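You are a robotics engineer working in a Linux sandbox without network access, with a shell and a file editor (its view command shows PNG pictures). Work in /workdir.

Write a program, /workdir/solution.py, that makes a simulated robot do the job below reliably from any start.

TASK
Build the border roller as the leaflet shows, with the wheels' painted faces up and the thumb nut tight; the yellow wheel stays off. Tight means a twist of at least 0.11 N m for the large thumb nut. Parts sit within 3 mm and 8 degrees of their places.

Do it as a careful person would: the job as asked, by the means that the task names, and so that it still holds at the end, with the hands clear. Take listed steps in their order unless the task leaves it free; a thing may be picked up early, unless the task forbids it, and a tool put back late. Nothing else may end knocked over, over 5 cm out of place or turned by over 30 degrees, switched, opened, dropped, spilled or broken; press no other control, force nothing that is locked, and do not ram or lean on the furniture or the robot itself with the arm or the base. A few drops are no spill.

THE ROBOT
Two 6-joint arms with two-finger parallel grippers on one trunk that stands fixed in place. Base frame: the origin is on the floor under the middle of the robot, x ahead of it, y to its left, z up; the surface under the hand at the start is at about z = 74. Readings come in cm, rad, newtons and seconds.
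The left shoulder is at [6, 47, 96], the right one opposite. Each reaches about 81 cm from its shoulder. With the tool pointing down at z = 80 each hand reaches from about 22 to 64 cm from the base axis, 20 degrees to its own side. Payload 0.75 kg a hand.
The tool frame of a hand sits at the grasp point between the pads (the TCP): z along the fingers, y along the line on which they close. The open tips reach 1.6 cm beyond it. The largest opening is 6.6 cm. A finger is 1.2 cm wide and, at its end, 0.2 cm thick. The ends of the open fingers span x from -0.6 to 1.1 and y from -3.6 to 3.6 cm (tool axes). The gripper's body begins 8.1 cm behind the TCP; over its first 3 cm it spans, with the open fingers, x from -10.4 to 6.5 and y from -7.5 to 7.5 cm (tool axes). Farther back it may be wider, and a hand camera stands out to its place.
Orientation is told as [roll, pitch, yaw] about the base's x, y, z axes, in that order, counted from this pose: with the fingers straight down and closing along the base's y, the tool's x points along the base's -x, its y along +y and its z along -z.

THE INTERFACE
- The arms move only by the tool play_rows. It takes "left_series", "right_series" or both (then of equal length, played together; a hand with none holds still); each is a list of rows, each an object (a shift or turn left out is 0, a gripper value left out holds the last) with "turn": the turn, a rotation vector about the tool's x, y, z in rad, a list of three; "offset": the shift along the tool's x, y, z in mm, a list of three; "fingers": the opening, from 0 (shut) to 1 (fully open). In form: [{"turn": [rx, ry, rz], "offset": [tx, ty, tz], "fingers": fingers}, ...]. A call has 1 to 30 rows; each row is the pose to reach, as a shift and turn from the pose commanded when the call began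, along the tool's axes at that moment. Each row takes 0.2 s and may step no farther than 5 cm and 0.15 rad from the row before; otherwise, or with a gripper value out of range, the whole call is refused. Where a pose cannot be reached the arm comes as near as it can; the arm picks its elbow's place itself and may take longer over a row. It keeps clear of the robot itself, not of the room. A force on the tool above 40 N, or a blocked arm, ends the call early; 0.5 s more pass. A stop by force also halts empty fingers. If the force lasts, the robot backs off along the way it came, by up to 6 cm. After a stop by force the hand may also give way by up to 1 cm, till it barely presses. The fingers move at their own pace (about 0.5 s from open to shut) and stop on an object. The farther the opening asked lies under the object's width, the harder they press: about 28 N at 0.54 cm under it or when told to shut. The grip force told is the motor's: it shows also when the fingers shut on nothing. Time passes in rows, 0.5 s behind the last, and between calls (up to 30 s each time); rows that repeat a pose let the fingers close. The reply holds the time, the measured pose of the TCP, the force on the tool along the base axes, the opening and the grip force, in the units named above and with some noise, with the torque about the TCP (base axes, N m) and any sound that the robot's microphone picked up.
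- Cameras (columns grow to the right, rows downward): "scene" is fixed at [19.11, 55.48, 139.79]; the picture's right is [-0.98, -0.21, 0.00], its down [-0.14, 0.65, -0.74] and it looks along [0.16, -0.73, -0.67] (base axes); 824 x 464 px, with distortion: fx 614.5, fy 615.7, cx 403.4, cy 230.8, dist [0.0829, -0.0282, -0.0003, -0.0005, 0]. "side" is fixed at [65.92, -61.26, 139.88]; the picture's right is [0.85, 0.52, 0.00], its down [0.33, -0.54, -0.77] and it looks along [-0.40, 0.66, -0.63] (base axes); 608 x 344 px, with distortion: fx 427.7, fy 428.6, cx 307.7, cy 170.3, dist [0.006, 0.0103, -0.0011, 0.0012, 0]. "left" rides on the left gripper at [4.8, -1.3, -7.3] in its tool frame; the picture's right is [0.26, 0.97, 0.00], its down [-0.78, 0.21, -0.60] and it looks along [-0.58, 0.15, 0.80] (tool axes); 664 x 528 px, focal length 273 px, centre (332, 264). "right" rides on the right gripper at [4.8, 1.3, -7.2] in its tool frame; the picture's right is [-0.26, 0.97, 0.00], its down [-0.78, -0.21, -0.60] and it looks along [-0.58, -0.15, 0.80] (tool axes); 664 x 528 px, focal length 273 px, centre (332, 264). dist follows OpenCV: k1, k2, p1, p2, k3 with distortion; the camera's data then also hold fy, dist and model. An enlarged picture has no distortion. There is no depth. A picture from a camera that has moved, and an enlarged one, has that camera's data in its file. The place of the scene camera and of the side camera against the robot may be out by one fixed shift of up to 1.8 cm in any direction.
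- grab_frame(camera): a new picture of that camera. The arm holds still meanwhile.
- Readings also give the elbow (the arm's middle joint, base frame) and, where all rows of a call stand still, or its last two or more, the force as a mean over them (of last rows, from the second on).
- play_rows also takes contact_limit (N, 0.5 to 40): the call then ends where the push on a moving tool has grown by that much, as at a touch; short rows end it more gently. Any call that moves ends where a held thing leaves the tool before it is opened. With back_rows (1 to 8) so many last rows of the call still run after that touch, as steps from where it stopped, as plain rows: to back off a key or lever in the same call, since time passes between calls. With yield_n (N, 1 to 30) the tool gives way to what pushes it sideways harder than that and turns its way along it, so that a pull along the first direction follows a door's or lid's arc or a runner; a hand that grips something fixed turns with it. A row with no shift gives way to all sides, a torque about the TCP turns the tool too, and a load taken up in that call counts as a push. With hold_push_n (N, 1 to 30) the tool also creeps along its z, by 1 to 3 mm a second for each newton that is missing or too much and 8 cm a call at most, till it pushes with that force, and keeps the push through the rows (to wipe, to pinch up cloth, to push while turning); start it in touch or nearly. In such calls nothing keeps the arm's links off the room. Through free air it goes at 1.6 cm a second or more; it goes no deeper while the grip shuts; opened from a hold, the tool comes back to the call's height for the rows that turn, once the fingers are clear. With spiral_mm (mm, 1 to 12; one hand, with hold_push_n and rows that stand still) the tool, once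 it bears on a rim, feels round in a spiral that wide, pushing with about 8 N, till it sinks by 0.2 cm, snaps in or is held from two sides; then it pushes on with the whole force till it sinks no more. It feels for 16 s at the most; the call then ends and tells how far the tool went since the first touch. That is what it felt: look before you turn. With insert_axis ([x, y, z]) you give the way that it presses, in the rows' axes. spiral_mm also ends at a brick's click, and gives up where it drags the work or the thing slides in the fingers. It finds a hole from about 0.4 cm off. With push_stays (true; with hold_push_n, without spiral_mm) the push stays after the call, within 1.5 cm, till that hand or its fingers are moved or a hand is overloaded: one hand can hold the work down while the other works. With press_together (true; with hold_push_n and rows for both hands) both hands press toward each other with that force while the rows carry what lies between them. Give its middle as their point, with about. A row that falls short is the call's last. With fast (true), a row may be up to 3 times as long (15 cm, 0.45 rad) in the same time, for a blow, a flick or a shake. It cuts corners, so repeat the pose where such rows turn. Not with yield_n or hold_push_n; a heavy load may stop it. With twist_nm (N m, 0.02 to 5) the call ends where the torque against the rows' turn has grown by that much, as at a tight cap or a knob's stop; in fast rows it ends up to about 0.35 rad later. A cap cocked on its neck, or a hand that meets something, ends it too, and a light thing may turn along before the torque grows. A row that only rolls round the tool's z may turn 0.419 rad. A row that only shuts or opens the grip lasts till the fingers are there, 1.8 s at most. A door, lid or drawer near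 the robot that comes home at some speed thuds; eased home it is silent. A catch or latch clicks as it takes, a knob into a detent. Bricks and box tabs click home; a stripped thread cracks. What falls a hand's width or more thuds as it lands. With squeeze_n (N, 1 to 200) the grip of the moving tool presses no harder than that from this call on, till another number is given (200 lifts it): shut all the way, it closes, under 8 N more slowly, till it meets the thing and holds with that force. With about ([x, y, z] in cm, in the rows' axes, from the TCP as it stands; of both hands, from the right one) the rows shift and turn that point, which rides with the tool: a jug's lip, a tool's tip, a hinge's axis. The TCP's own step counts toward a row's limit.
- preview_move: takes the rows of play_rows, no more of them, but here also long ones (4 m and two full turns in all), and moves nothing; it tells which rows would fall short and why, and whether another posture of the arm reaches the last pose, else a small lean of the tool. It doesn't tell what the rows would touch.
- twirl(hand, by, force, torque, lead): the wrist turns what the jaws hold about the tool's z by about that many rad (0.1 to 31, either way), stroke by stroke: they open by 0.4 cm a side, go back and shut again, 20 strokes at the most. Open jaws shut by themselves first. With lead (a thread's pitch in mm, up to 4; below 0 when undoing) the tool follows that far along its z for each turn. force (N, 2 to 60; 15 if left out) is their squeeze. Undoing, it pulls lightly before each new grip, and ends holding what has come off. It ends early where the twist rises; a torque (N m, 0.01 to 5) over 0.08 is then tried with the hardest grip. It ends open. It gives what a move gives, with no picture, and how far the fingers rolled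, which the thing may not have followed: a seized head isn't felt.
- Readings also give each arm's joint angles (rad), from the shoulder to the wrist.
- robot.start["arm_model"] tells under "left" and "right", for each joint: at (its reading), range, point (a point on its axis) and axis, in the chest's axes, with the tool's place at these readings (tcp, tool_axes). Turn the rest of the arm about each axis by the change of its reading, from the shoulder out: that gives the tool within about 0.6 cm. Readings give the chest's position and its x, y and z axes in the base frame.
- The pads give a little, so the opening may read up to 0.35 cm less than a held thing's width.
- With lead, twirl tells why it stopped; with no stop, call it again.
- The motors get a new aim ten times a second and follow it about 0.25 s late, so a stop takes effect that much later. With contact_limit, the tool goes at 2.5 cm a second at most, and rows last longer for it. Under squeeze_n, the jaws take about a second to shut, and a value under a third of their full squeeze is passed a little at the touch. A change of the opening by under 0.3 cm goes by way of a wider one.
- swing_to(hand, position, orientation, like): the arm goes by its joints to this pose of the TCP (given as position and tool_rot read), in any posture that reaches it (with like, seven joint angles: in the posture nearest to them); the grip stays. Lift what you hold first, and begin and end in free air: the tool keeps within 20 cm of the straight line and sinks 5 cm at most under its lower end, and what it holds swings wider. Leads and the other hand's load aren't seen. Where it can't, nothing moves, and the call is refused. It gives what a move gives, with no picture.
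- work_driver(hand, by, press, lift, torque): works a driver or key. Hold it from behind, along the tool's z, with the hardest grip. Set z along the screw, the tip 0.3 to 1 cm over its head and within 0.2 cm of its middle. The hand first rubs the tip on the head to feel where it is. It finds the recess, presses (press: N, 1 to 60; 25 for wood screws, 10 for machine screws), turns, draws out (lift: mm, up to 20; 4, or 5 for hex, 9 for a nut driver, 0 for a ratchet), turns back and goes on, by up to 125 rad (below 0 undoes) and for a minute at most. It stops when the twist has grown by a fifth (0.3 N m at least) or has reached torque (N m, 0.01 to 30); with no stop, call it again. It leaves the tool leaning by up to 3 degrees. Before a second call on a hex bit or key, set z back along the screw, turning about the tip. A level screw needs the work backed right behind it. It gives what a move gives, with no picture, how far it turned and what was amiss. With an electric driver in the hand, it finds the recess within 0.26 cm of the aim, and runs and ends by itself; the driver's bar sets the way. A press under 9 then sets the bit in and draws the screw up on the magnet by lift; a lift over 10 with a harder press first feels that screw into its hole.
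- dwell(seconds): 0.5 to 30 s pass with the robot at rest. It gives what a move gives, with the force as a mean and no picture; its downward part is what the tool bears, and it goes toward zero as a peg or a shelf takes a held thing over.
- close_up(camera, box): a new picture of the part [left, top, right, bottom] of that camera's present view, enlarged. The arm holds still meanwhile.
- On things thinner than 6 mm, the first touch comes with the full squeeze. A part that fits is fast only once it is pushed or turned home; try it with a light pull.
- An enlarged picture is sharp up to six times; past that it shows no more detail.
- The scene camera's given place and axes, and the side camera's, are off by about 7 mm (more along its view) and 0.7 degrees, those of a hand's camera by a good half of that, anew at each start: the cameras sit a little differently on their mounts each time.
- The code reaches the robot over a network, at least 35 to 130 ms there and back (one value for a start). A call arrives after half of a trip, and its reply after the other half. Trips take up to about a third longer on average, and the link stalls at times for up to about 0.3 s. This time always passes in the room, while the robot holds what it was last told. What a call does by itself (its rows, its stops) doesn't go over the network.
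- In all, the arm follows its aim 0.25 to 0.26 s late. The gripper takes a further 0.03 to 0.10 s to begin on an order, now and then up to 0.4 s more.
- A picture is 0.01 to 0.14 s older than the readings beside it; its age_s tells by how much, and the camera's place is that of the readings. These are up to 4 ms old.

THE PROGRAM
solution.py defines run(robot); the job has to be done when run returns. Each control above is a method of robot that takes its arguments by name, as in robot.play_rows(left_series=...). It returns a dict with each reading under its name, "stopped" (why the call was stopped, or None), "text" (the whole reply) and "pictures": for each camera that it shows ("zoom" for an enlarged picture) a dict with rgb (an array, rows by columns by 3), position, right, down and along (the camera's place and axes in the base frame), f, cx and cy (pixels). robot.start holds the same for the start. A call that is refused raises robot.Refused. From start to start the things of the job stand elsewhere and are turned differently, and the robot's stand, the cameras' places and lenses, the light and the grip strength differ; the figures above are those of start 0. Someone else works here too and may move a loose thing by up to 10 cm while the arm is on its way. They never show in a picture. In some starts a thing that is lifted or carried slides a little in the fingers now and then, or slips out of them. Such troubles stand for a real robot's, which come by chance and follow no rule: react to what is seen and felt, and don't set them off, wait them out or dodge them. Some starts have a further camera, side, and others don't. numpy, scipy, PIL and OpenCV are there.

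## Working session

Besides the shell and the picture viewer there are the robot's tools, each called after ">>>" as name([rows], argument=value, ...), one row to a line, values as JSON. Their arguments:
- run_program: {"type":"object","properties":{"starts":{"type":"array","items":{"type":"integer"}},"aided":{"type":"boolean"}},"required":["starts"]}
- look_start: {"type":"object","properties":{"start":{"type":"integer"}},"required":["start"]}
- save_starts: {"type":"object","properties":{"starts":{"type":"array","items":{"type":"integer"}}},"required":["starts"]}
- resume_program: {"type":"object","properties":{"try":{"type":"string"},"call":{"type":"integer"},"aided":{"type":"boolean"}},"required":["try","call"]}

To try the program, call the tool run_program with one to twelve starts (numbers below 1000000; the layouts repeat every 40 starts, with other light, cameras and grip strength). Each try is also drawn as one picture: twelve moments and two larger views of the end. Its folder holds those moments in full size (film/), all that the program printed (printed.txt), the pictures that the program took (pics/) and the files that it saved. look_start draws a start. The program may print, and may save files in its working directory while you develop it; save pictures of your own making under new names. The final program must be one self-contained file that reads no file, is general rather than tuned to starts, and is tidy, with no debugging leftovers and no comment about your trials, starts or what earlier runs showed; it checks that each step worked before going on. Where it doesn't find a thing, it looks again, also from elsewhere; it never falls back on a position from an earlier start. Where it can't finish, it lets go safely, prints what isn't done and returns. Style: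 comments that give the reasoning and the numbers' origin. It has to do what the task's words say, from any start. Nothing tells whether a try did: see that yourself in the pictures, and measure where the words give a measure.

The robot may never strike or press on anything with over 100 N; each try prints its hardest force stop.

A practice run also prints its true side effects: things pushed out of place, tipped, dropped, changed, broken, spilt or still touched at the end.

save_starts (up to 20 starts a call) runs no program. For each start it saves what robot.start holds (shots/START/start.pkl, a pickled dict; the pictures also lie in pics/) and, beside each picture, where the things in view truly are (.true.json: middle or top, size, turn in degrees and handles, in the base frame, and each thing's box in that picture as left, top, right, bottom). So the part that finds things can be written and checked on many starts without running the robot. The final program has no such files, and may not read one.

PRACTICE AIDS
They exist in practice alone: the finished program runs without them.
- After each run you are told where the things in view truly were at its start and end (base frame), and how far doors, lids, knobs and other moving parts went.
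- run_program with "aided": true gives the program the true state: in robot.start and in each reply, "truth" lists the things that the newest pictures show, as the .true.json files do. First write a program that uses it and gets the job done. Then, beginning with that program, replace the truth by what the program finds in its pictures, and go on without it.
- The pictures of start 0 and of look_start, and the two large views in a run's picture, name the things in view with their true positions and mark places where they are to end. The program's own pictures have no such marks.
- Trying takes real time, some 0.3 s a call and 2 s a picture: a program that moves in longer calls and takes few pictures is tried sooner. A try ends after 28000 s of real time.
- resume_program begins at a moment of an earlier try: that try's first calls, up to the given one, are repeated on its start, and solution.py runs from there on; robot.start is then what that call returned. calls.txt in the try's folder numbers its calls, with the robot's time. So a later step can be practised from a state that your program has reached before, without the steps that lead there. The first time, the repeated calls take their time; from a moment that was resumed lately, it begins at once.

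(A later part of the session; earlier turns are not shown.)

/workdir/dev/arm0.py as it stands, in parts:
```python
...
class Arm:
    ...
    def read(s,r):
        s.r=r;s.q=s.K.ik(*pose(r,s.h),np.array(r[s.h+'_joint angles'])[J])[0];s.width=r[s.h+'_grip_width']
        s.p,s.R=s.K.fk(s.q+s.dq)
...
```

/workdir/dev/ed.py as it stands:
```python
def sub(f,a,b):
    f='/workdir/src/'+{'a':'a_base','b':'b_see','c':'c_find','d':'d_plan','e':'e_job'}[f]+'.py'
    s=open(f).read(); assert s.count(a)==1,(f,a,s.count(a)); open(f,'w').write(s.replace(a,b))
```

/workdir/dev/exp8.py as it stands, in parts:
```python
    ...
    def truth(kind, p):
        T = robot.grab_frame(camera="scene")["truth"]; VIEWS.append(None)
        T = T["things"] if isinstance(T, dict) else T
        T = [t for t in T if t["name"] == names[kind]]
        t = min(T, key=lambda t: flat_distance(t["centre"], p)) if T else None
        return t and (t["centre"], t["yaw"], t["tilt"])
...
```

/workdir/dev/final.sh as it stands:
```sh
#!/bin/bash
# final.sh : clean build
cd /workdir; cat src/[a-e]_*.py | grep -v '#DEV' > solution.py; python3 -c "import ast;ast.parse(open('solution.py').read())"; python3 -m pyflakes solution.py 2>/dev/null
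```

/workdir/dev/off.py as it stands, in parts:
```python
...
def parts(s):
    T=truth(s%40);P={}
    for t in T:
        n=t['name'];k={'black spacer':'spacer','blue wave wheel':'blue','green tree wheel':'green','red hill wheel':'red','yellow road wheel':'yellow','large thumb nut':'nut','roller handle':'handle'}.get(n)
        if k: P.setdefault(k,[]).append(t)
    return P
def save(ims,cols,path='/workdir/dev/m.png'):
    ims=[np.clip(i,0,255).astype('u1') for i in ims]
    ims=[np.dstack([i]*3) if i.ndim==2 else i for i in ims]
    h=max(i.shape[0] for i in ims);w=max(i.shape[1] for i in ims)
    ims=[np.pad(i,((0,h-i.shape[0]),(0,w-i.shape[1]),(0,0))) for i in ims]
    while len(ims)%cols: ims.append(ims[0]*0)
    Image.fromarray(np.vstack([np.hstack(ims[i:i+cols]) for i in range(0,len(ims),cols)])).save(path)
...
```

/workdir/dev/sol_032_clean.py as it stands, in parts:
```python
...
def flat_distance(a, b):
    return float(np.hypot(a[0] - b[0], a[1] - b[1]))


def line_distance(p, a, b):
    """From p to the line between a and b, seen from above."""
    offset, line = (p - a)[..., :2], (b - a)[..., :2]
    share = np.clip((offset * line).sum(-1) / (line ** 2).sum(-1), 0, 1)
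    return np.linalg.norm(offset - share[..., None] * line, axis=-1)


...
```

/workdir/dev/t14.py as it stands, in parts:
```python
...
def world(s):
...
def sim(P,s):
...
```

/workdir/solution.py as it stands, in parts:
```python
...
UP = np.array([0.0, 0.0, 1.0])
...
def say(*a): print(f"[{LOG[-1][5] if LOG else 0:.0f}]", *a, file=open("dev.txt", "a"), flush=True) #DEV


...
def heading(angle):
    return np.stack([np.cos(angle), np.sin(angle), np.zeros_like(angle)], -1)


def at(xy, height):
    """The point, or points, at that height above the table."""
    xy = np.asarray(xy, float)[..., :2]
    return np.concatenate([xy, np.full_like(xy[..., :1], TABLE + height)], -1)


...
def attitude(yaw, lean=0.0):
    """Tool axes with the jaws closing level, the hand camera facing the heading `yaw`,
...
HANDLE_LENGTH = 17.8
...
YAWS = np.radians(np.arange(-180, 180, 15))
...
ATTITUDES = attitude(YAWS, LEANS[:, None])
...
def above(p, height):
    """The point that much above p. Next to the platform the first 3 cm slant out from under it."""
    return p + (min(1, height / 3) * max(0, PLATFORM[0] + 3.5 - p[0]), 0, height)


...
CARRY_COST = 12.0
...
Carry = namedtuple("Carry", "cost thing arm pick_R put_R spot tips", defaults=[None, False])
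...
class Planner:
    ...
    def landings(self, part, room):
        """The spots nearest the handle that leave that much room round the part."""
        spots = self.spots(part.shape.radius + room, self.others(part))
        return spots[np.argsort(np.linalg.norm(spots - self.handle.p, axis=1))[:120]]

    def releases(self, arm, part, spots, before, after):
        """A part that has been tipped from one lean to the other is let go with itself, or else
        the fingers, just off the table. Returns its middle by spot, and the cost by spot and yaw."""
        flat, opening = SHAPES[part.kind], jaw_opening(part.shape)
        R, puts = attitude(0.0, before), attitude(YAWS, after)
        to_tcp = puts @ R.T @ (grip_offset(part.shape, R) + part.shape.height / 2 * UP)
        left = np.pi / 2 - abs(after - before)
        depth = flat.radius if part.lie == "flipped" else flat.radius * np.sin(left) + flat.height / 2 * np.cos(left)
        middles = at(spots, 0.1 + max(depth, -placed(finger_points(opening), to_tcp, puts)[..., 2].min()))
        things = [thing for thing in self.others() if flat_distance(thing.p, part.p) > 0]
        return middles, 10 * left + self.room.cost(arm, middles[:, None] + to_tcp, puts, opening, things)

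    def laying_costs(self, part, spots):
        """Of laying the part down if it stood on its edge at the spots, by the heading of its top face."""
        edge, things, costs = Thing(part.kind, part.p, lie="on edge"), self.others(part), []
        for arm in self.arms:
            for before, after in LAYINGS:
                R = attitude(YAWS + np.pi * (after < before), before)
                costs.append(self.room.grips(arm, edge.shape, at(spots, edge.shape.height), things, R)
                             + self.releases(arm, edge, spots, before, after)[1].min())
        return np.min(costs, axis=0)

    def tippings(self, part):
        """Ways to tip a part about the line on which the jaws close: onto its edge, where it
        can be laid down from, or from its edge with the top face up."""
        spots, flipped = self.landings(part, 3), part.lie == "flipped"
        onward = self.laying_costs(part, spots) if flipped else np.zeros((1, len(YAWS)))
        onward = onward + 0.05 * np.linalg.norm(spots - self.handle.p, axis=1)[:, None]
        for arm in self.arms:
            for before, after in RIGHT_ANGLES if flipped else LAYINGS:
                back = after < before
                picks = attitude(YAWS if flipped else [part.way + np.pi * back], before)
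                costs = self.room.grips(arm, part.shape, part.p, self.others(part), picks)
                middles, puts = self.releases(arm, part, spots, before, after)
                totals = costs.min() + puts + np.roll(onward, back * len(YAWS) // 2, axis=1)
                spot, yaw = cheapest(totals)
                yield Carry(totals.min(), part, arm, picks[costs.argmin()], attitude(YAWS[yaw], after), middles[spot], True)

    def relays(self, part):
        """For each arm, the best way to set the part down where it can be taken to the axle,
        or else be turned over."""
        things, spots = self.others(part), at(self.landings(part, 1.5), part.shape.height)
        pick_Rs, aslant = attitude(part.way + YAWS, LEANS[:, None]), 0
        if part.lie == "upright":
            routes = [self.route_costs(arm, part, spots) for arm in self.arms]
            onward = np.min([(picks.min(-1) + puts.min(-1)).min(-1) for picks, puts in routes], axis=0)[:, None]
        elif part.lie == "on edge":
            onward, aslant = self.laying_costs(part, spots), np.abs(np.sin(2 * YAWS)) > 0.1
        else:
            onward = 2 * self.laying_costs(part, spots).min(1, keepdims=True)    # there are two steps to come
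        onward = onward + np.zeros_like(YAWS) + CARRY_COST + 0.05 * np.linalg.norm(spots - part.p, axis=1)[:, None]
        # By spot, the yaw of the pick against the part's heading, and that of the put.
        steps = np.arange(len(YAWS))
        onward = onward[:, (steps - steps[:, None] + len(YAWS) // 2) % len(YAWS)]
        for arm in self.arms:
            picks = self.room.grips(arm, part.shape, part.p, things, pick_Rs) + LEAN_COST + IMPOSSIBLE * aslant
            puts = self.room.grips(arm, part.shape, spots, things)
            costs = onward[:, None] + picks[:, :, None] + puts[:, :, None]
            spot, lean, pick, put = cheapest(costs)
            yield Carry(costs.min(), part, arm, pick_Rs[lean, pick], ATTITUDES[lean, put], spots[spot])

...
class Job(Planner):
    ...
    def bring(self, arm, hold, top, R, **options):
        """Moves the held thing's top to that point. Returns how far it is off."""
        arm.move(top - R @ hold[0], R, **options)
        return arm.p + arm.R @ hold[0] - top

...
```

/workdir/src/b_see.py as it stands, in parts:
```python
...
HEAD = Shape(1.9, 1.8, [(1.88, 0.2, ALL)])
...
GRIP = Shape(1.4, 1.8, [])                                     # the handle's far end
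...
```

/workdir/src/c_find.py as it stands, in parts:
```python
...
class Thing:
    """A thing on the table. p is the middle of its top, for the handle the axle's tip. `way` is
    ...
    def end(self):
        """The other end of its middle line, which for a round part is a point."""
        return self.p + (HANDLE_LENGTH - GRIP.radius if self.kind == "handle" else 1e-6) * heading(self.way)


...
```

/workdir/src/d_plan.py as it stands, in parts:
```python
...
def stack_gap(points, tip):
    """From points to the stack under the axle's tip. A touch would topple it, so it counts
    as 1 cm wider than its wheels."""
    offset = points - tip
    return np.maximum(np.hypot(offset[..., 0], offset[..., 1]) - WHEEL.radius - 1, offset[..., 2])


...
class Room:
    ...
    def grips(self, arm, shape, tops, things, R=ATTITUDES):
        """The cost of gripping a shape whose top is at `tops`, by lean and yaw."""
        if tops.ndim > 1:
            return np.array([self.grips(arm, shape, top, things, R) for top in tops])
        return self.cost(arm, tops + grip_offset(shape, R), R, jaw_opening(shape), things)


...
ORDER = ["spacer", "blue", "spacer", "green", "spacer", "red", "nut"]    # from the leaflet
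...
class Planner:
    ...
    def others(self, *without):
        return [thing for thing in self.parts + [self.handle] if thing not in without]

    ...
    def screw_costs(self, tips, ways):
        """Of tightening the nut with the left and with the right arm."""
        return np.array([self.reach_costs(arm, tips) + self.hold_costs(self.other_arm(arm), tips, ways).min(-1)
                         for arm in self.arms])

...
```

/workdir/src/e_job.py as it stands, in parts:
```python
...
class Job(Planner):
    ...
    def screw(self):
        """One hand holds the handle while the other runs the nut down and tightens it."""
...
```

View /workdir/dev/m.png

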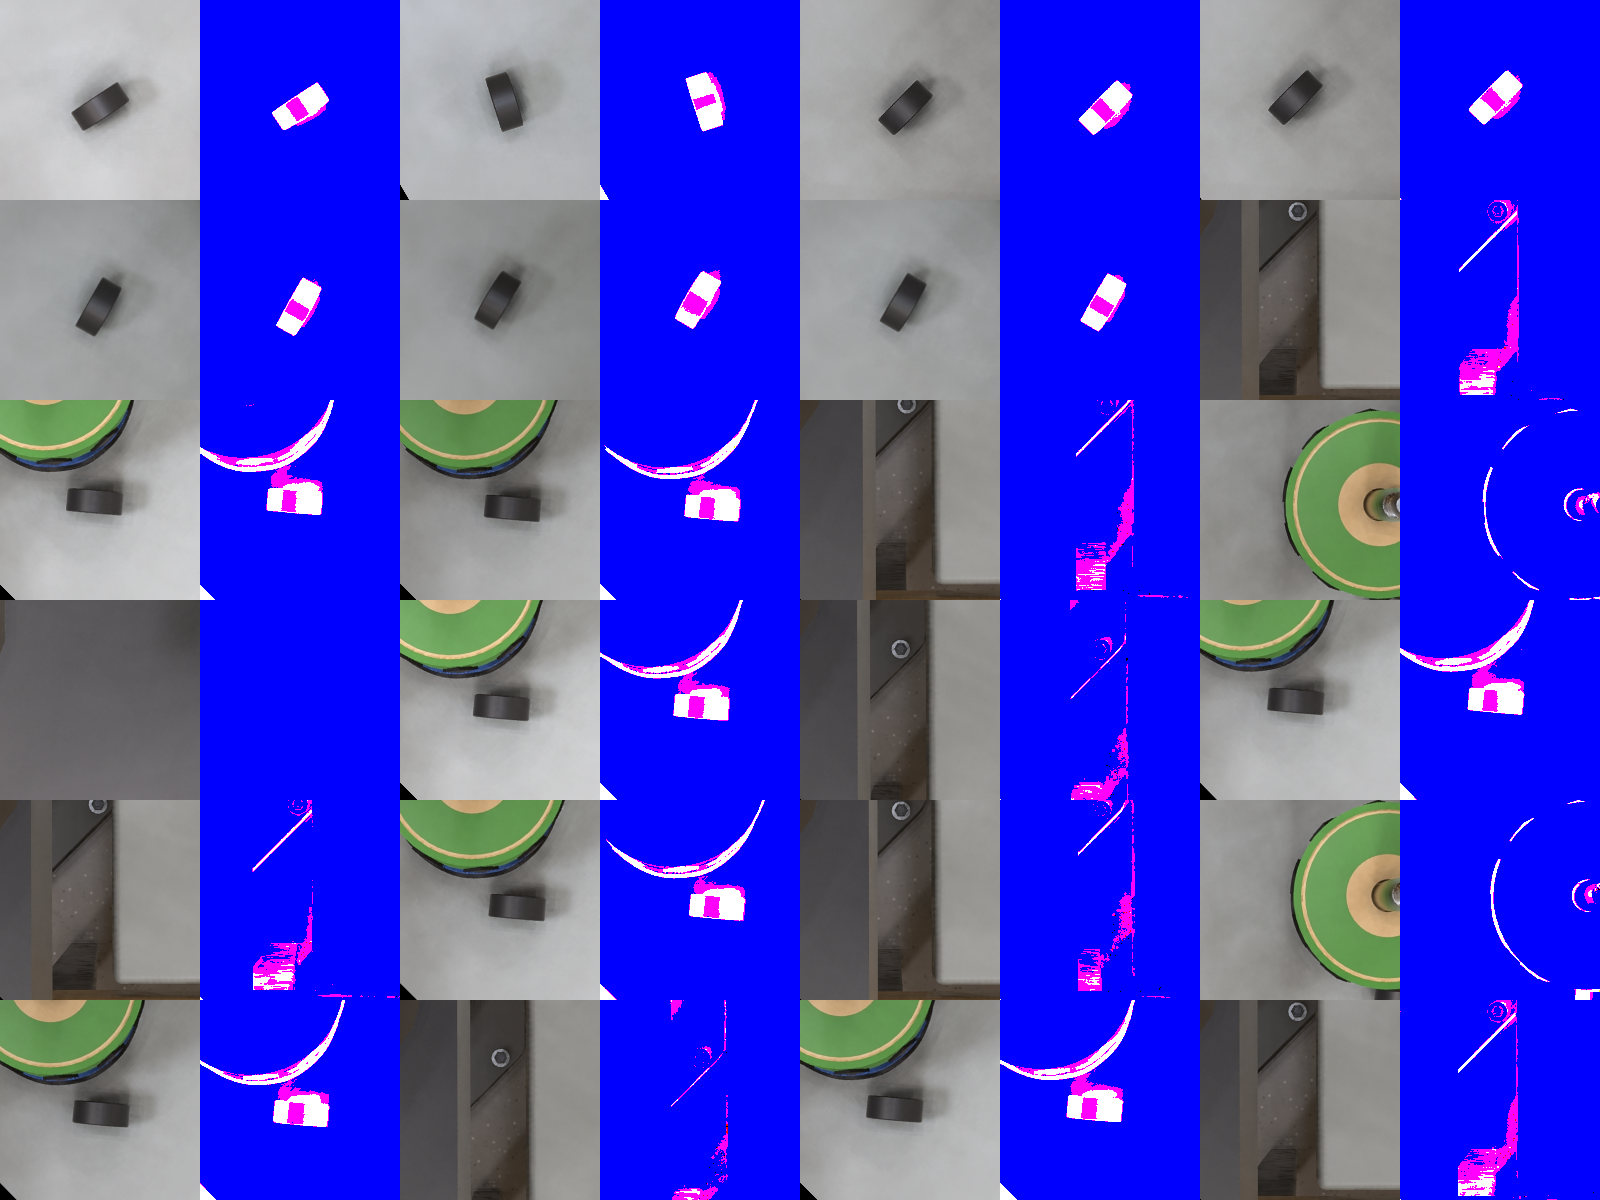

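```bash
cd /workdir; python3 -c "
from PIL import Image
import glob
ps=[p for p in sorted(glob.glob('runs/037_start195/pics/*zoom.png')) if int(p.split('/')[-1][:3])>345][:6]
print(ps)
m=Image.new('RGB',(1200,400))
for i,p in enumerate([ps[0],ps[1],ps[4]]): m.paste(Image.open(p).resize((400,400)),(400*i,0))
m.save('dev/m2.png')"
```

```text
['runs/037_start195/pics/394_zoom.png', 'runs/037_start195/pics/446_zoom.png', 'runs/037_start195/pics/448_zoom.png', 'runs/037_start195/pics/450_zoom.png', 'runs/037_start195/pics/465_zoom.png', 'runs/037_start195/pics/482_zoom.png']
```

View /workdir/dev/m2.png

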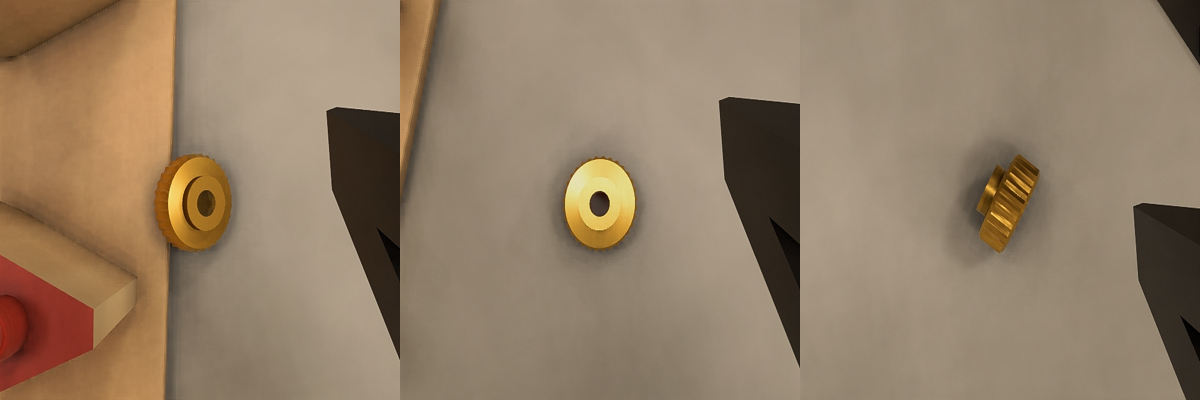

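```bash
cd /workdir/dev; cat t14m.py; head -c 1500 t14a.txt; cat > t35.py <<'E'
from t14 import *
for s in range(40):
    T=parts(s);y=T.get('yellow',[None])[0];b=[t for t in truth(s) if t['name']=='drying board']
    P=world(s);pl=np.array([p.p[:2] for p in P.parts if p.kind!='yellow'])
    d=min(flat_distance(a.p,c.p)-a.shape.radius-c.shape.radius for a in P.parts for c in P.parts if a is not c)
    dh=min(line_distance(a.p,P.handle.p,P.handle.end)-a.shape.radius for a in P.parts)
    sh=np.array([[6,47],[6,-47]]);far=np.linalg.norm(pl[:,None]-sh,axis=-1).min(1).max()
    print(s,b and b[0]['centre'][:2],pl.min(0),pl.max(0),round(d,1),round(dh,1),round(far),P.handle.p[:2],round(np.degrees(P.handle.way)),round(np.linalg.norm(P.handle.p[:2]-sh,axis=1).min()))
E
python3 t35.py
```

```text
from t14 import *
import resource
for s in map(int,sys.argv[1:]):
    sim(world(s),s); print('maxrss MB',resource.getrusage(resource.RUSAGE_SELF).ru_maxrss//1024)
0 n=8 h=[37. -3.] -156 MOVE(4346>51) r-45/0 to [34.  0.] -81 stay(35) sp:r-10(3) bl:l10(3) sp:r10(7) gr:r0(1) sp:r-20(9) re:l-10(4) nu:l15(13) 6s
1 n=8 h=[37. -1.] -168 MOVE(3364>40) l-90/10 to [26.  2.] -78 stay(24) sp:l0(0) bl:l-10(7) sp:l0(0) gr:r0(2) sp:l15(6) re:l0(0) nu:r20(14) 4s
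2 n=8 h=[34. -5.] 133 MOVE(3612>18) r60/0 to [28.  0.] 88 stay(5) sp:l0(0) bl:l10(2) sp:l-0(0) gr:r-10(3) sp:r0(1) re:l0(0) nu:l0(0) 3s
3 n=8 h=[51. 20.] -175 MOVE(1754>49) l75/0 to [32.  0.] 80 stay(31) sp:l10(3) bl:l0(1) sp:r-10(4) gr:r10(13) sp:r-20(10) re:l-0(1) nu:l15(5) 8s
4 n=8 h=[ 48. -10.] -167 MOVE(1333>64) r90/10 to [ 46. -12.] 148 stay(50) sp:r-10(5) bl>l0(28) bl:r25(14) sp:r15(5) gr:r-0(1) sp>l25(20) sp:r0(0) re:r10(3) nu:r0(1) 20s
5 n=8 h=[44. 20.] 78 MOVE(1586>85) l-30/0 to [34.  2.] 78 MOVE(71>70) r-0/10 to [ 46. -14.] 123 stay(54) sp:r0(2) bl>l0(15) bl:r0(2) sp>l0(14) sp:r0(0) gr:r-10(3) sp:r20(14) re>l0(13) re:r0(0) nu:r10(2) 25s
6 n=8 h=[30.  2.] 79 stay(18) sp:r0(1) bl:r15(9) sp:r0(2) gr:r0(1) sp:r15(10) re:l0(0) nu:r0(1) 2s
7 n=8 h=[ 45. -17.] 151 MOVE(56>45) r75/0 to [30.  2.] 61 stay(22) sp:l0(0) bl:r15(10) sp:r0(1) gr:r0(1) sp:r25(14) re:l15(5) nu:r0(1) 6s
8 n=8 h=[26. -5.] -97 MOVE(2440>24) r-0/-0 to [24.  2.] -67 stay(11) sp:l-10(3) bl:l10(3) sp:r0(2) gr:r0(0) sp:r-10(4) re:l0(1) nu:l10(2) 3s
9 n=8 h=[57. 12.] 178 MOVE(1662>91) l-60/15 to [34.  0.] 58 stay(39) sp:l0(1) bl:l0(1) sp:l0(1) gr:r-28(30) sp:l20(10) re:l10(3) nu:l0(1) 8s
10 n=8 h=[ 47. -10.] -160 MOVE(2364>30 [34.7, -35.0] [ 20.5 -27.9] [46.6 10.4] 3.1 7.3 58 [37.26 -2.57] -156 54
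1 [34.7, -30.0] [ 19.6 -19.4] [45.1 22.5] 3.2 5.1 60 [36.88 -0.85] -168 56
2 [34.7, -25.0] [ 26.7 -15.4] [45.4 23.7] 3.4 9.2 55 [33.92 -5.31] 133 50
3 [34.7, -25.0] [ 24.3 -18.1] [49.4 31.4] 3.1 5.7 60 [51.42 19.99] -175 53
4 [44.7, -40.0] [ 33.1 -27.4] [49.3 15. ] 2.9 4.7 57 [48.25 -9.91] -167 56
5 [34.7, -25.0] [ 19.9 -15. ] [44.4 23.9] 4.9 5.1 52 [43.75 20.32] 78 46
6 [44.7, -35.0] [ 30.3 -19.7] [48.1  9.5] 3.5 4.9 61 [29.68  2.2 ] 79 51
7 [] [ 30.4 -30. ] [53.  13.8] 4.9 6.5 64 [ 44.75 -16.95] 151 49
8 [39.7, -30.0] [ 32.2 -19.4] [52.  13.2] 4.4 7.5 57 [25.57 -5.31] -97 46
9 [49.7, -20.0] [ 34.9 -11.2] [61.8 35.5] 4.6 4.8 62 [57.15 11.82] 178 62
10 [44.7, -40.0] [ 29.3 -28.5] [54.4  9.2] 4.4 6.4 62 [47.37 -9.98] -160 56
11 [49.7, -20.0] [35.8 -3.2] [58.9 30.7] 3.6 4.5 64 [53.35  8.04] -179 61
12 [39.7, -25.0] [ 26.6 -16.2] [52.8 26.1] 4.5 10.9 58 [40.25  6.58] -143 53
13 [39.7, -30.0] [ 28.5 -20.9] [55.6 21.2] 4.5 4.0 62 [26.17  4.18] -10 47
14 [44.7, -35.0] [ 32.  -18.2] [59.1 16.9] 2.9 7.2 63 [54.18 -1.85] -168 66
15 [49.7, -30.0] [ 35.  -16.3] [59.9 19.5] 3.9 7.0 64 [35.94  6.68] -75 50
16 [44.7, -35.0] [ 30.7 -27. ] [56.7 10.4] 3.5 6.4 63 [48.72 -2.07] -152 62
17 [34.7, -20.0] [ 22.9 -10.5] [49.8 30.9] 3.3 5.0 56 [38.82  7.85] -159 51
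18 [34.7, -35.0] [ 19.9 -26.5] [46.9 13.6] 2.8 7.5 60 [35.78 -3.14] -165 53
19 [39.7, -30.0] [ 25.4 -15.3] [54.3 19.4] 3.4 7.0 63 [39.87 -0.48] -160 58
20 [39.7, -20.0] [ 28.7 -10.1] [55.7 29.9] 4.7 4.9 60 [39.25  0.05] 151 58
21 [44.7, -25.0] [ 32.8 -16.9] [57.7 24.6] 2.2 7.0 65 [45.83  3.68] -170 59
22 [34.7, -35.0] [ 20.8 -16.2] [48.  18.4] 4.6 6.4 62 [38.71 -1.14] -155 56
23 [34.7, -30.0] [ 24.1 -16.4] [49.6 23.7] 6.5 7.8 59 [37.32  2.5 ] -107 54
24 [34.7, -25.0] [ 28.4 -12.5] [53.  26.7] 3.8 8.6 60 [36.62  5.69] -161 51
25 [44.7, -30.0] [ 36.6 -20.4] [58.6 16.7] 3.2 5.9 68 [48.88  0.66] -165 63
26 [44.7, -25.0] [ 33.4 -10.4] [56.2 26.2] 2.8 5.8 61 [45.06  5.16] -162 57
27 [34.7, -35.0] [ 18.8 -17.2] [48.  13.3] 3.4 5.5 61 [34.26  4.05] 89 51
28 [34.7, -25.0] [ 26.  -14.2] [49.7 29.3] 2.7 6.7 55 [35.64  6.41] -148 50
29 [39.7, -30.0] [ 24.  -19.1] [56.4 24.4] 3.8 5.5 67 [43.18  4.2 ] -141 57
30 [39.7, -30.0] [ 23.7 -23.1] [47.2 16.8] 5.8 5.8 58 [48.65  4.01] 167 61
31 [34.7, -30.0] [ 20.9 -17.8] [49.9 24.7] 6.0 9.0 61 [34.82 -2.3 ] -101 53
32 [34.7, -25.0] [ 22.  -17.5] [50.3 22.3] 3.3 4.6 59 [38.45 12.35] -119 47
33 [44.7, -30.0] [ 34.7 -20.5] [62.6 19.9] 3.4 4.3 69 [42.84  8.65] -91 53
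34 [39.7, -30.0] [ 30.9 -18.2] [54.3 20.1] 4.5 4.8 58 [43.87  0.11] -172 60
35 [44.7, -40.0] [ 33.  -30.8] [52.6  3.6] 4.0 5.6 63 [57.42 -4.03] 80 67
36 [34.7, -30.0] [ 18.8 -21.5] [48.6 15.8] 3.6 5.7 60 [35.77  5.33] -126 51
37 [49.7, -20.0] [40.2 -5.3] [61.9 31.5] 3.8 6.2 62 [52.81 14.56] -145 57
38 [39.7, -30.0] [ 29.2 -20. ] [47.  15.6] 4.9 4.8 57 [41.2  17.95] -90 46
39 [39.7, -30.0] [ 28.1 -15.8] [53.4 22.9] 3.1 7.7 65 [41.85  3.79] -167 56
```

```bash
cd /workdir/dev; cat > t36.py <<'E'
from t14 import *
import io,contextlib
def board(s):
    b=[t for t in truth(s) if t['name']=='drying board'];return np.array(b[0]['centre'][:2]) if b else None
S=[s for s in range(40) if board(s) is not None]
W={s:world(s) for s in S}
sh=np.array([[6,47],[6,-47]])
def synth(n):
    rng=np.random.default_rng(n);s=rng.choice(S);P=world(s);B=board(s)
    P.parts=[Thing('yellow',B+(11,23))]
    def reach(p,far): return p[0]>18.8 and np.linalg.norm(p[:2]-sh,axis=1).min()<far
    while True:
        t=rng.choice(S);h=W[t].handle
        P.handle=Thing('handle',h.p[:2]-board(t)+B+rng.normal(0,1,2),h.way+rng.normal(0,.1))
        if reach(P.handle.p,67) and P.handle.end[0]>20 and line_distance(P.parts[0].p,P.handle.p,P.handle.end)>6.6: break
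    for kind in ORDER:
        while True:
            t=rng.choice(S);c=[p for p in W[t].parts if p.kind==kind]
            if not c: continue
            p=Thing(kind,c[rng.integers(len(c))].p[:2]-board(t)+B+rng.normal(0,1,2))
            if (reach(p.p,68) and line_distance(p.p,P.handle.p,P.handle.end)-p.shape.radius>4 and p.p[1]-B[1]>8 and
                all(flat_distance(p.p,o.p)-p.shape.radius-o.shape.radius>2.5 for o in P.parts)): break
        P.parts.append(p)
    r=P.room;pl=np.vstack([(t.p,t.end) for t in P.others()])
    r.leaflet=pl[:,0].max()+4;r.board=min(pl[:,1].min()-3,B[1]+4.75);r.left=pl[:,1].max()+5;r.near=max(17.5,B[0]-19.7)
    return P
if __name__=='__main__':
  for n in range(int(sys.argv[1]),int(sys.argv[2])):
    P=synth(n);o=io.StringIO()
    with contextlib.redirect_stdout(o): sim(P,n)
    print(o.getvalue().strip(),f'screw({P.screw_costs(P.handle.p,P.handle.way).min():.0f})',flush=True)
E
(OMP_NUM_THREADS=1 timeout 570 python3 t36.py 0 60 > /tmp/a.txt 2>&1 &  OMP_NUM_THREADS=1 timeout 570 python3 t36.py 100 160 > /tmp/b.txt 2>&1; wait); cat /tmp/a.txt /tmp/b.txt | wc -l; cat /tmp/a.txt /tmp/b.txt | grep -E "[:>][lr]-?[0-9]+\(([0-9]{3,}|[5-9][0-9])\)|screw\([0-9]{3,}|Error" | cut -c1-260
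```

```text
120
132 n=8 h=[49. 14.] 77 MOVE(1458>73) l-0/-0 to [24.  4.] 62 stay(55) sp:r10(4) bl:l0(1) sp:r-10(4) gr:r0(1) sp>r35(43) sp:l0(0) re:l20(10) nu:l-0(1024) 8s screw(1)
```

```bash
cd /workdir/dev; cat > t37.py <<'E'
from t36 import *
P=synth(int(sys.argv[1]));print([(t.kind,t.p[:2].round(1).tolist()) for t in P.others()],vars(P.room))
sim(P,0)
nut=[p for p in P.parts if p.kind=='nut'][0]
for arm in P.arms:
    g=P.room.grips(arm,nut.shape,nut.p,P.others(nut));print(arm.side,g.min(1),np.linalg.norm(nut.p[:2]-arm.shoulder[:2]))
E
python3 t37.py 132; cat /tmp/a.txt /tmp/b.txt | grep -oE "screw\([0-9]+\)" | tr -d 'screw()' | sort -n | tail -8 | tr '\n' ' '
```

```text
[('yellow', [50.7, -7.0]), ('spacer', [43.0, -10.6]), ('blue', [38.2, 12.2]), ('spacer', [24.8, -0.7]), ('green', [48.5, -15.4]), ('spacer', [33.2, -1.5]), ('red', [49.3, 2.0]), ('nut', [24.1, 12.6]), ('handle', [49.0, 13.7])] {'leaflet': np.float64(56.64318972446278), 'board': np.float64(-25.25), 'left': np.float64(34.64198632373216), 'near': np.float64(20.000000000000004), 'failed': []}
0 n=8 h=[49. 14.] 77 MOVE(1458>73) l-0/-0 to [24.  4.] 62 stay(55) sp:r10(4) bl:l0(1) sp:r-10(4) gr:r0(1) sp>r35(43) sp:l0(0) re:l20(10) nu:l-0(1024) 8s
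2 2 2 2 5 6 6 9 Traceback (most recent call last):
  File "/workdir/dev/t37.py", line 4, in <module>
    nut=[p for p in P.parts if p.kind=='nut'][0]
        ~~~~~~~~~~~~~~~~~~~~~~~~~~~~~~~~~~~~~^^^
IndexError: list index out of range
```

```bash
cd /workdir/dev; python3 - <<'E'
from ed import sub
sub('d','''gaps += [np.maximum(away - HEAD.radius, height - HEAD.height), stack_gap(points, thing.p)]''','''gaps += [np.maximum(away - GRIP.radius, height - GRIP.height), stack_gap(points, thing.p)]''')
E
(OMP_NUM_THREADS=1 timeout 570 python3 t36.py 200 270 > /tmp/a.txt 2>&1 &  (OMP_NUM_THREADS=1 python3 t36.py 132 133;OMP_NUM_THREADS=1 timeout 550 python3 t36.py 300 370) > /tmp/b.txt 2>&1; wait); cat /tmp/a.txt /tmp/b.txt | wc -l; head -1 /tmp/b.txt; cat /tmp/a.txt /tmp/b.txt | grep -E "[:>][lr]-?[0-9]+\(([0-9]{3,}|[5-9][0-9])\)|screw\([0-9]{3,}|Error" | cut -c1-260
```

```text
141
132 n=8 h=[49. 14.] 77 MOVE(1458>73) l-0/-0 to [24.  4.] 62 stay(55) sp:r10(4) bl:l0(1) sp:r-10(4) gr:r0(1) sp>r35(43) sp:l0(0) re:l20(10) nu:l-10(24) 9s screw(1)
302 n=8 h=[43.  7.] 166 MOVE(1253>120) l-90/0 to [34.  0.] 106 stay(104) sp:l-10(3) bl:l0(1) sp:r-0(8) gr:l0(1) sp:r15(14) re:l20(15) nu:r40(79) 12s screw(2)
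364 n=8 h=[40. -6.] -184 MOVE(1215>135) r105/0 to [26. -2.] 71 stay(116) sp:l0(1) bl:l0(0) sp:l20(12) gr:r0(0) sp:r25(16) re:l0(0) nu:r35(110) 19s screw(0)
```

```bash
cd /workdir/dev; python3 - <<'E'
from ed import sub
sub('d','''    def releases(self, arm, part, spots, before, after):''','''    def releases(self, arm, part, spots, things, before, after):''')
sub('d','''        things = [thing for thing in self.others() if flat_distance(thing.p, part.p) > 0]
''','')
sub('d','''self.releases(arm, edge, spots, before, after)''','''self.releases(arm, edge, spots, things, before, after)''')
sub('d','''        spots, flipped = self.landings(part, 3), part.lie == "flipped"
''','''        things, spots, flipped = self.others(part), self.landings(part, 3), part.lie == "flipped"
''')
sub('d','''                costs = self.room.grips(arm, part.shape, part.p, self.others(part), picks)
                middles, puts = self.releases(arm, part, spots, before, after)
''','''                costs = self.room.grips(arm, part.shape, part.p, things, picks)
                middles, puts = self.releases(arm, part, spots, things, before, after)
''')
sub('d','''                yield Carry(totals.min(), part, arm, picks[costs.argmin()], attitude(YAWS[yaw], after), middles[spot], True)
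''','''                yield Carry(totals.min(), part, arm, picks[costs.argmin()], attitude(YAWS[yaw], after),
                            middles[spot], tips=True)
''')
sub('d','''        elif part.lie == "on edge":
            onward, aslant''','''        elif part.lie == "on edge":    # it keeps its heading only if gripped squarely
            onward, aslant''')
sub('d','''        onward = onward + np.zeros_like(YAWS) + CARRY_COST + 0.05 * np.linalg.norm(spots - part.p, axis=1)[:, None]
        # By spot, the yaw of the pick against the part's heading, and that of the put.
''','''        onward = onward + np.zeros_like(YAWS) + CARRY_COST + 0.05 * np.linalg.norm(spots - part.p, axis=1)[:, None]
        # The part's new heading is the yaw of the put less that of the pick against its old one.
''')
E
./final.sh; cd ..; awk 'length>120 {print FILENAME": "FNR": "length}' solution.py; grep -n "say(\|pickle\|DEV\|open(\|traceback\|verbose" solution.py; python3 - <<'E'
import ast,re,collections
s=open('/workdir/solution.py').read();t=ast.parse(s)
words=collections.Counter(re.findall(r'[A-Za-z_]\w*',s))
names=set()
for n in ast.walk(t):
    if isinstance(n,(ast.FunctionDef,ast.ClassDef)): names.add(n.name)
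    if isinstance(n,ast.Name) and isinstance(n.ctx,ast.Store): names.add(n.id)
    if isinstance(n,ast.Attribute) and isinstance(n.ctx,ast.Store): names.add(n.attr)
print('once:',[n for n in names if words[n]<2])
for f in ast.walk(t):
    if isinstance(f,ast.FunctionDef):
        st={n.id for n in ast.walk(f) if isinstance(n,ast.Name) and isinstance(n.ctx,ast.Store)}|{a.arg for a in f.args.args}
        ld={n.id for n in ast.walk(f) if isinstance(n,ast.Name) and isinstance(n.ctx,ast.Load)}
        u=st-ld-{'_','self'}
        if u: print(f.name,u)
print(re.findall(r'\n{4,}',s).__len__())
E
wc solution.py; grep -n "#" solution.py | grep -i "trial\|start \|run \|earlier\|tried" 
```

```text
solution.py: 980: 121
solution.py: 1089: 122
solution.py: 1657: 131
once: []
enter {'miss'}
0
 1657 10886 84289 solution.py
```

```bash
cd /workdir; sed -n '980p;1089p;1657p' solution.py; cd dev; python3 - <<'E'
from ed import sub
sub('e','''        print("Not done:", ", ".join([f"putting on the {kind} part" for kind in ORDER[job.built:]] + ["tightening the nut"]) + ".")''',
'''        steps = [f"putting on the {kind} part" for kind in ORDER[job.built:]] + ["tightening the nut"]
        print(f"Not done: {', '.join(steps)}.")''')
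sub('e','''            miss = self.bring(arm, hold, entry + height * UP, R)
        say("  aimed", 10 * miss) #DEV
''','''            self.bring(arm, hold, entry + height * UP, R)
        say("  aimed", 10 * (arm.p + arm.R @ hold[0] - entry - height * UP)) #DEV
''')
sub('e','''            miss = self.bring(arm, hold, entry - depth * UP, R, pace=0.5, learn=False)
            say("    depth", depth, 10 * miss, arm.reply[arm.side + "_ft_force"]) #DEV
''','''            self.bring(arm, hold, entry - depth * UP, R, pace=0.5, learn=False)
''')
sub('d','''        return Carry(costs[lean], part, arm, ATTITUDES[lean, picks[lean].argmin()], ATTITUDES[lean, puts[lean].argmin()])''',
'''        pick, put = picks[lean].argmin(), puts[lean].argmin()
        return Carry(costs[lean], part, arm, ATTITUDES[lean, pick], ATTITUDES[lean, put])''')
sub('d','''            along = np.linspace(0, HANDLE_LENGTH - GRIP.radius, 9)[:, None] * heading(handle.way + share * turns)[:, None]
            return at(handle.p + share * (tips - handle.p), HEAD.height)[:, None, None] + along
''','''            heads = at(handle.p + share * (tips - handle.p), HEAD.height)
            lengths = np.linspace(0, HANDLE_LENGTH - GRIP.radius, 9)[:, None]
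            return heads[:, None, None] + lengths * heading(handle.way + share * turns)[:, None]
''')
sub('a','''"""Builds the border roller: spacer, blue, spacer, green, spacer, red wheel, thumb nut.

''','''"""Builds the border roller: spacer, blue, spacer, green, spacer, red wheel, thumb nut.

Both hand cameras survey the table, which also calibrates the arms. The handle is moved to
where both hands can work on it, and each part is picked, measured in the fingers, threaded on
and checked from above. Then one hand holds the handle while the other screws the nut tight.
After any step that fails, the table is surveyed afresh; a part that has tumbled is turned back.

''')
E
./final.sh; awk 'length>120 {print FILENAME": "FNR": "length}' ../solution.py; OMP_NUM_THREADS=1 python3 t32.py 2 | cut -c1-150; OMP_NUM_THREADS=1 python3 t14.py 5 36 | cut -c1-220; grep -n "^ *#\|  # " ../solution.py | cut -c1-150 | sed -n 1,200p
```

```text
        return Carry(costs[lean], part, arm, ATTITUDES[lean, picks[lean].argmin()], ATTITUDES[lean, puts[lean].argmin()])
            along = np.linspace(0, HANDLE_LENGTH - GRIP.radius, 9)[:, None] * heading(handle.way + share * turns)[:, None]
        print("Not done:", ", ".join([f"putting on the {kind} part" for kind in ORDER[job.built:]] + ["tightening the nut"]) + ".")
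2 nut flipped [40. 20.] d=23 flip~l-39(5) on e~l-39(3) upri:l20(12) 2s
2 nut on edge [28. 22.] d=22 on e~l-12(14) upri:l20(12) 3s
2 blue flipped [40. -2.] d=12 flip>r0(23) flip~l-32(14) on e~r26(6) upri:r-10(4) 12s
2 spacer on edge [24. 10.] d=11 on e>l25(1034) 8s
5 n=8 h=[44. 20.] 78 MOVE(1586>85) l-30/0 to [34.  2.] 78 MOVE(71>70) r-0/10 to [ 46. -14.] 123 stay(54) sp:r0(2) bl>l0(15) bl:r0(2) sp>l0(14) sp:r0(0) gr:r-10(3) sp:r20(14) re>l0(13) re:r0(0) nu:r10(2) 25s
36 n=8 h=[36.  5.] -126 MOVE(1208>123) l-45/0 to [26.  2.] -81 stay(110) sp:r0(1) bl:l15(6) sp:r20(16) gr:r0(1) sp:l30(23) re:l0(2) nu>r40(88) nu:r0(0) 21s
21:TOOL_DOWN = np.diag([-1.0, 1.0, -1.0])   # the tool's axes at roll = pitch = yaw = 0
22:JOINTS = [0, 1, 3, 4, 5, 6]              # the third joint reading is a dummy
24:FINGER_TIP = 1.6                         # how far the tips reach beyond the TCP
25:WRIST = 20.0                             # how far the wrist lies behind it
26:PAD_MIDDLE = 0.3                         # the hand cameras show the tips to span tool x = -0.2 to 0.85
83:# ---------------------------------------------------------------- the arms
131:    # Command minus reading of each joint after it has moved in its minus and in its plus
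132:    # direction. Friction makes the two differ; gravity shifts both at shoulder and elbow.
144:        self.anchored = False  # whether `command` is known for sure
151:        self.clear = None      # where in its picture the open fingers leave the view free
310:        # Off its axis the wide lens stretches a ball by 1 / cos of the angle.
317:# ---------------------------------------------------------------- seeing
319:# A round thing is known by its rims: radius, depth under the top face, and the arc that shows.
320:# An arc is a range of the cosine between the rim's outward normal and the way to the camera.
321:# The sizes were measured in enlarged pictures. It is gripped with the fingertips `tips` above
322:# what it stands on, and the pads' middle line meeting its axis `bite` above them.
329:AXLE = Shape(0.4, 10.3, [(0.2, 0, ALL), (0.3, 0.1, (-1, 0.3))], 6.0)    # gripped on its plain shank
330:GRIP = Shape(1.4, 1.8, [])                                     # the handle's far end
331:STACKED_WHEEL = WHEEL._replace(rims=WHEEL.rims[1:])            # the axle hides the hole
335:COLLAR = NUT._replace(rims=[(0.7, 0, ALL)])                    # on the nut's underside
337:# Hues as (log red/green, log blue/green) against the grey mat, measured likewise.
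340:BROWN, WOOD, BOARD = (0.29, -0.13), (0.2, -0.33), (0.3, -0.55)    # handle, bare table, drying board
344:FLIPPED = {"nut": FLIPPED_NUT, **dict.fromkeys(PAINTS, FLIPPED_WHEEL)}    # a spacer may lie either way
374:        # An overexposed channel is taken to be as bright as the brightest.
398:            # Seen from straight above the brass glints: it outshines the mat, or is overexposed.
401:        # The wooden hub tells a wheel from the leaflet's prints, whose hubs are olive.
422:        # Rising along the line of sight leaves the thing's place in the picture alone.
445:        # Cross-entropy search: draw poses, keep the best, draw again from their spread.
450:        fine = max(0.012, 0 if rise else 0.02 * size, 0.8 / scale)    # the distance may be 2 % out
474:# ---------------------------------------------------------------- finding the things
476:# The table is searched on this grid, which spans what the two arms reach.
480:# The handle's half width along its length, from the axle.
561:    # What the task tells of the errors: 2 to 6 degrees in all, and a camera some
562:    # millimetres and under a degree off its mount. The places are hardly held at all.
663:    # On its edge, it shows as a rectangle of its diameter by its thickness.
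668:    for darkness in (0.47, 0.53, 0.6):    # between a spacer's glint and its shadow
677:                # The nut's bulk lies towards its top. A wheel's top is not told from here.
713:# ---------------------------------------------------------------- room to move
715:ARM_LENGTH = 60.6       # shoulder to wrist, from the arm model
716:REACH = 59.3            # the elbow is never quite straight
717:EASY_REACH = 55.5       # beyond this the elbow grows hard to set finely
718:TRAVEL_HEIGHT = 13.5    # of the fingertips: over the axle (10.3) and the globe segments (10.9)
719:PLATFORM = 17.5, 10.5   # the front edge and the height of the robot's platform, as preview_move keeps them
724:# The underside of the gripper's body, from the task's figures, then the hand camera and the wrist.
730:# The least and the wanted room, and the weight of its lack.
800:        self.failed = []    # arm, place and tool axes of the steps that went wrong
803:        # The leaflet's white foot is not surely told from the mat, so it is taken to begin
804:        # right behind the farthest thing. The drying board is the wood to the right.
861:        # The robot keeps room for wide open jaws by its own readings, which are up to 1 cm out.
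863:        # The trace of one set of axes in the other is over 2.9 where they differ by under 18 degrees.
877:# ---------------------------------------------------------------- choosing what to do
879:ORDER = ["spacer", "blue", "spacer", "green", "spacer", "red", "nut"]    # from the leaflet
881:HOLD_AT = 14.5          # how far from the axle the second hand holds the handle
883:ARMS_APART = 19.0       # the gripper's body spans 10.4 to one side and 7.5 to the others
885:# In the units of Room.cost: leaning the tool, and each extra carry.
889:# The hand leans from -40 to about 58 degrees before it meets the table, so a part is turned over
890:# in two steps, by way of its edge. These are the leans before and after a step. To stand, the
891:# part needs a right angle; from its edge it settles flat if 25 degrees are left.
895:# A thing, the arm and the tool axes to pick it up and to put it on. Without a spot it goes on the axle.
925:        self.parts, self.handle, self.room = [], None, None    # parts: those lying on the table
926:        self.built = 0                                         # how much of ORDER is on the axle
1039:        elif part.lie == "on edge":    # it keeps its heading only if gripped squarely
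1042:            onward = 2 * self.laying_costs(part, spots).min(1, keepdims=True)    # there are two steps to come
1044:        # The part's new heading is the yaw of the put less that of the pick against its old one.
1081:        steps = np.arange(-8, 9)                     # turns of up to 120 degrees, in steps of YAWS
1085:        # About half of the parts need a relay for each arm that does not reach the axle.
1090:        costs += shortfall(tips[:, :1] - PLATFORM[0], 0, 8, 1)    # room for the open fingers at the lowest wheel
1104:        # Its weight makes the handle pivot between the pads and trail its far end, unless
1105:        # the jaws close along it, to within about 30 degrees.
1119:# ---------------------------------------------------------------- the job
1121:# Survey poses of the left hand (x, y, height above the table, yaw, lean), mirrored for the
1122:# right. Together they see all that the arms reach, and they differ enough in every joint to
1123:# tell the joint offsets apart.
1130:# The nut drops 0.45 cm over the tip before the thread begins, and runs down 0.6 cm more at
1131:# 1 mm a turn. The wrist rolls 3.05 rad either way, so eight strokes do.
1133:NUT_SEATED = stack_height(len(ORDER)) + 0.1    # its top; it bears on the axle's shoulder
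1134:NUT_GRIP = FINGER_TIP - 0.9                    # the TCP over its top: the tips stay 0.5 cm off the wheel
1136:# The twist read includes about 0.05 N m of the wrist's friction and as much of noise, so
1137:# TWIST_ENOUGH, read twice running, leaves a margin over the 0.11 N m asked. The turning goes
1138:# on to TWIST_AIM unless the fingers slip on the knurl, and never past TWIST_MOST.
1141:Load = namedtuple("Load", "arm thing hold R")    # a thing in the hand, and how it was picked
1165:        self.busy = list(self.arms)     # the arms that are not parked
1166:        self.holder = None              # the arm that holds the handle
1169:        self.leads = []                 # where the next part may be if it has tumbled
1173:    # ---- getting about
1209:    # ---- looking
1235:            view.raw = view.rgb = None    # later calibrations need only their poses
1337:        # Edges behind the part can lead a wide search astray, so a narrow one competes with it.
1352:        # The floor beyond the table's edge is brown too: the stretch nearest the middle counts.
1369:    # ---- handling
1388:        elif not thing.shape.rims:    # it has just been examined
1403:            # The robot keeps off its platform by its own readings, which are some millimetres
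1404:            # out. Right next to it, the 1.2 cm wide fingers may have to grip off the middle.
1441:            if thing is self.handle and miss[2] > 0.6:    # its axle has slid down in the fingers
1491:        # A part that rests on the tip holds the hand up, or else gives way in the fingers.
1508:        hold, self.load = self.load.hold, None      # the axle holds it now
1562:                # The thread has not taken yet: bear on it with a few newtons.
1622:            self.take_stock()    # the handle may have turned in the grip, or brushed a part
```

```bash
cd /workdir/dev; python3 - <<'E'
from ed import sub
sub('e','''        except (Setback, robot.Refused) as setback:
''','''        except (Setback, robot.Refused, ValueError) as setback:    # the last: a search that comes up empty
''')
E
./final.sh; cd ..; tail -32 solution.py; awk 'length>120' solution.py | wc -l; cp solution.py dev/sol_038_clean.py; rm -rf dev/src_038; cp -r src dev/src_038; md5sum solution.py
```

```text
                relays = 0
            else:
                (self.tip if carry.tips else self.shift)(carry)
                relays += 1
        self.screw()


def run(robot):
    job = Job(robot)
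    for _ in range(ATTEMPTS):
        try:
            job.free_hands()
            job.build()
            break
        except (Setback, robot.Refused, ValueError) as setback:    # the last: a search that comes up empty
            print(f"Looking again: {setback}.")
        except Trouble as trouble:
            print(f"Giving up: {trouble}.")
            break
    for _ in range(3):
        try:
            job.free_hands()
            for arm in list(job.busy):
                job.park(arm)
            break
        except (Setback, Trouble, robot.Refused) as setback:
            print(f"While clearing the hands: {setback}.")
    if job.tight:
        print("The roller is built and its nut is tight.")
    else:
        steps = [f"putting on the {kind} part" for kind in ORDER[job.built:]] + ["tightening the nut"]
        print(f"Not done: {', '.join(steps)}.")
0
8bf7cef57bc9123cf009834fc9b2e200  solution.py
```

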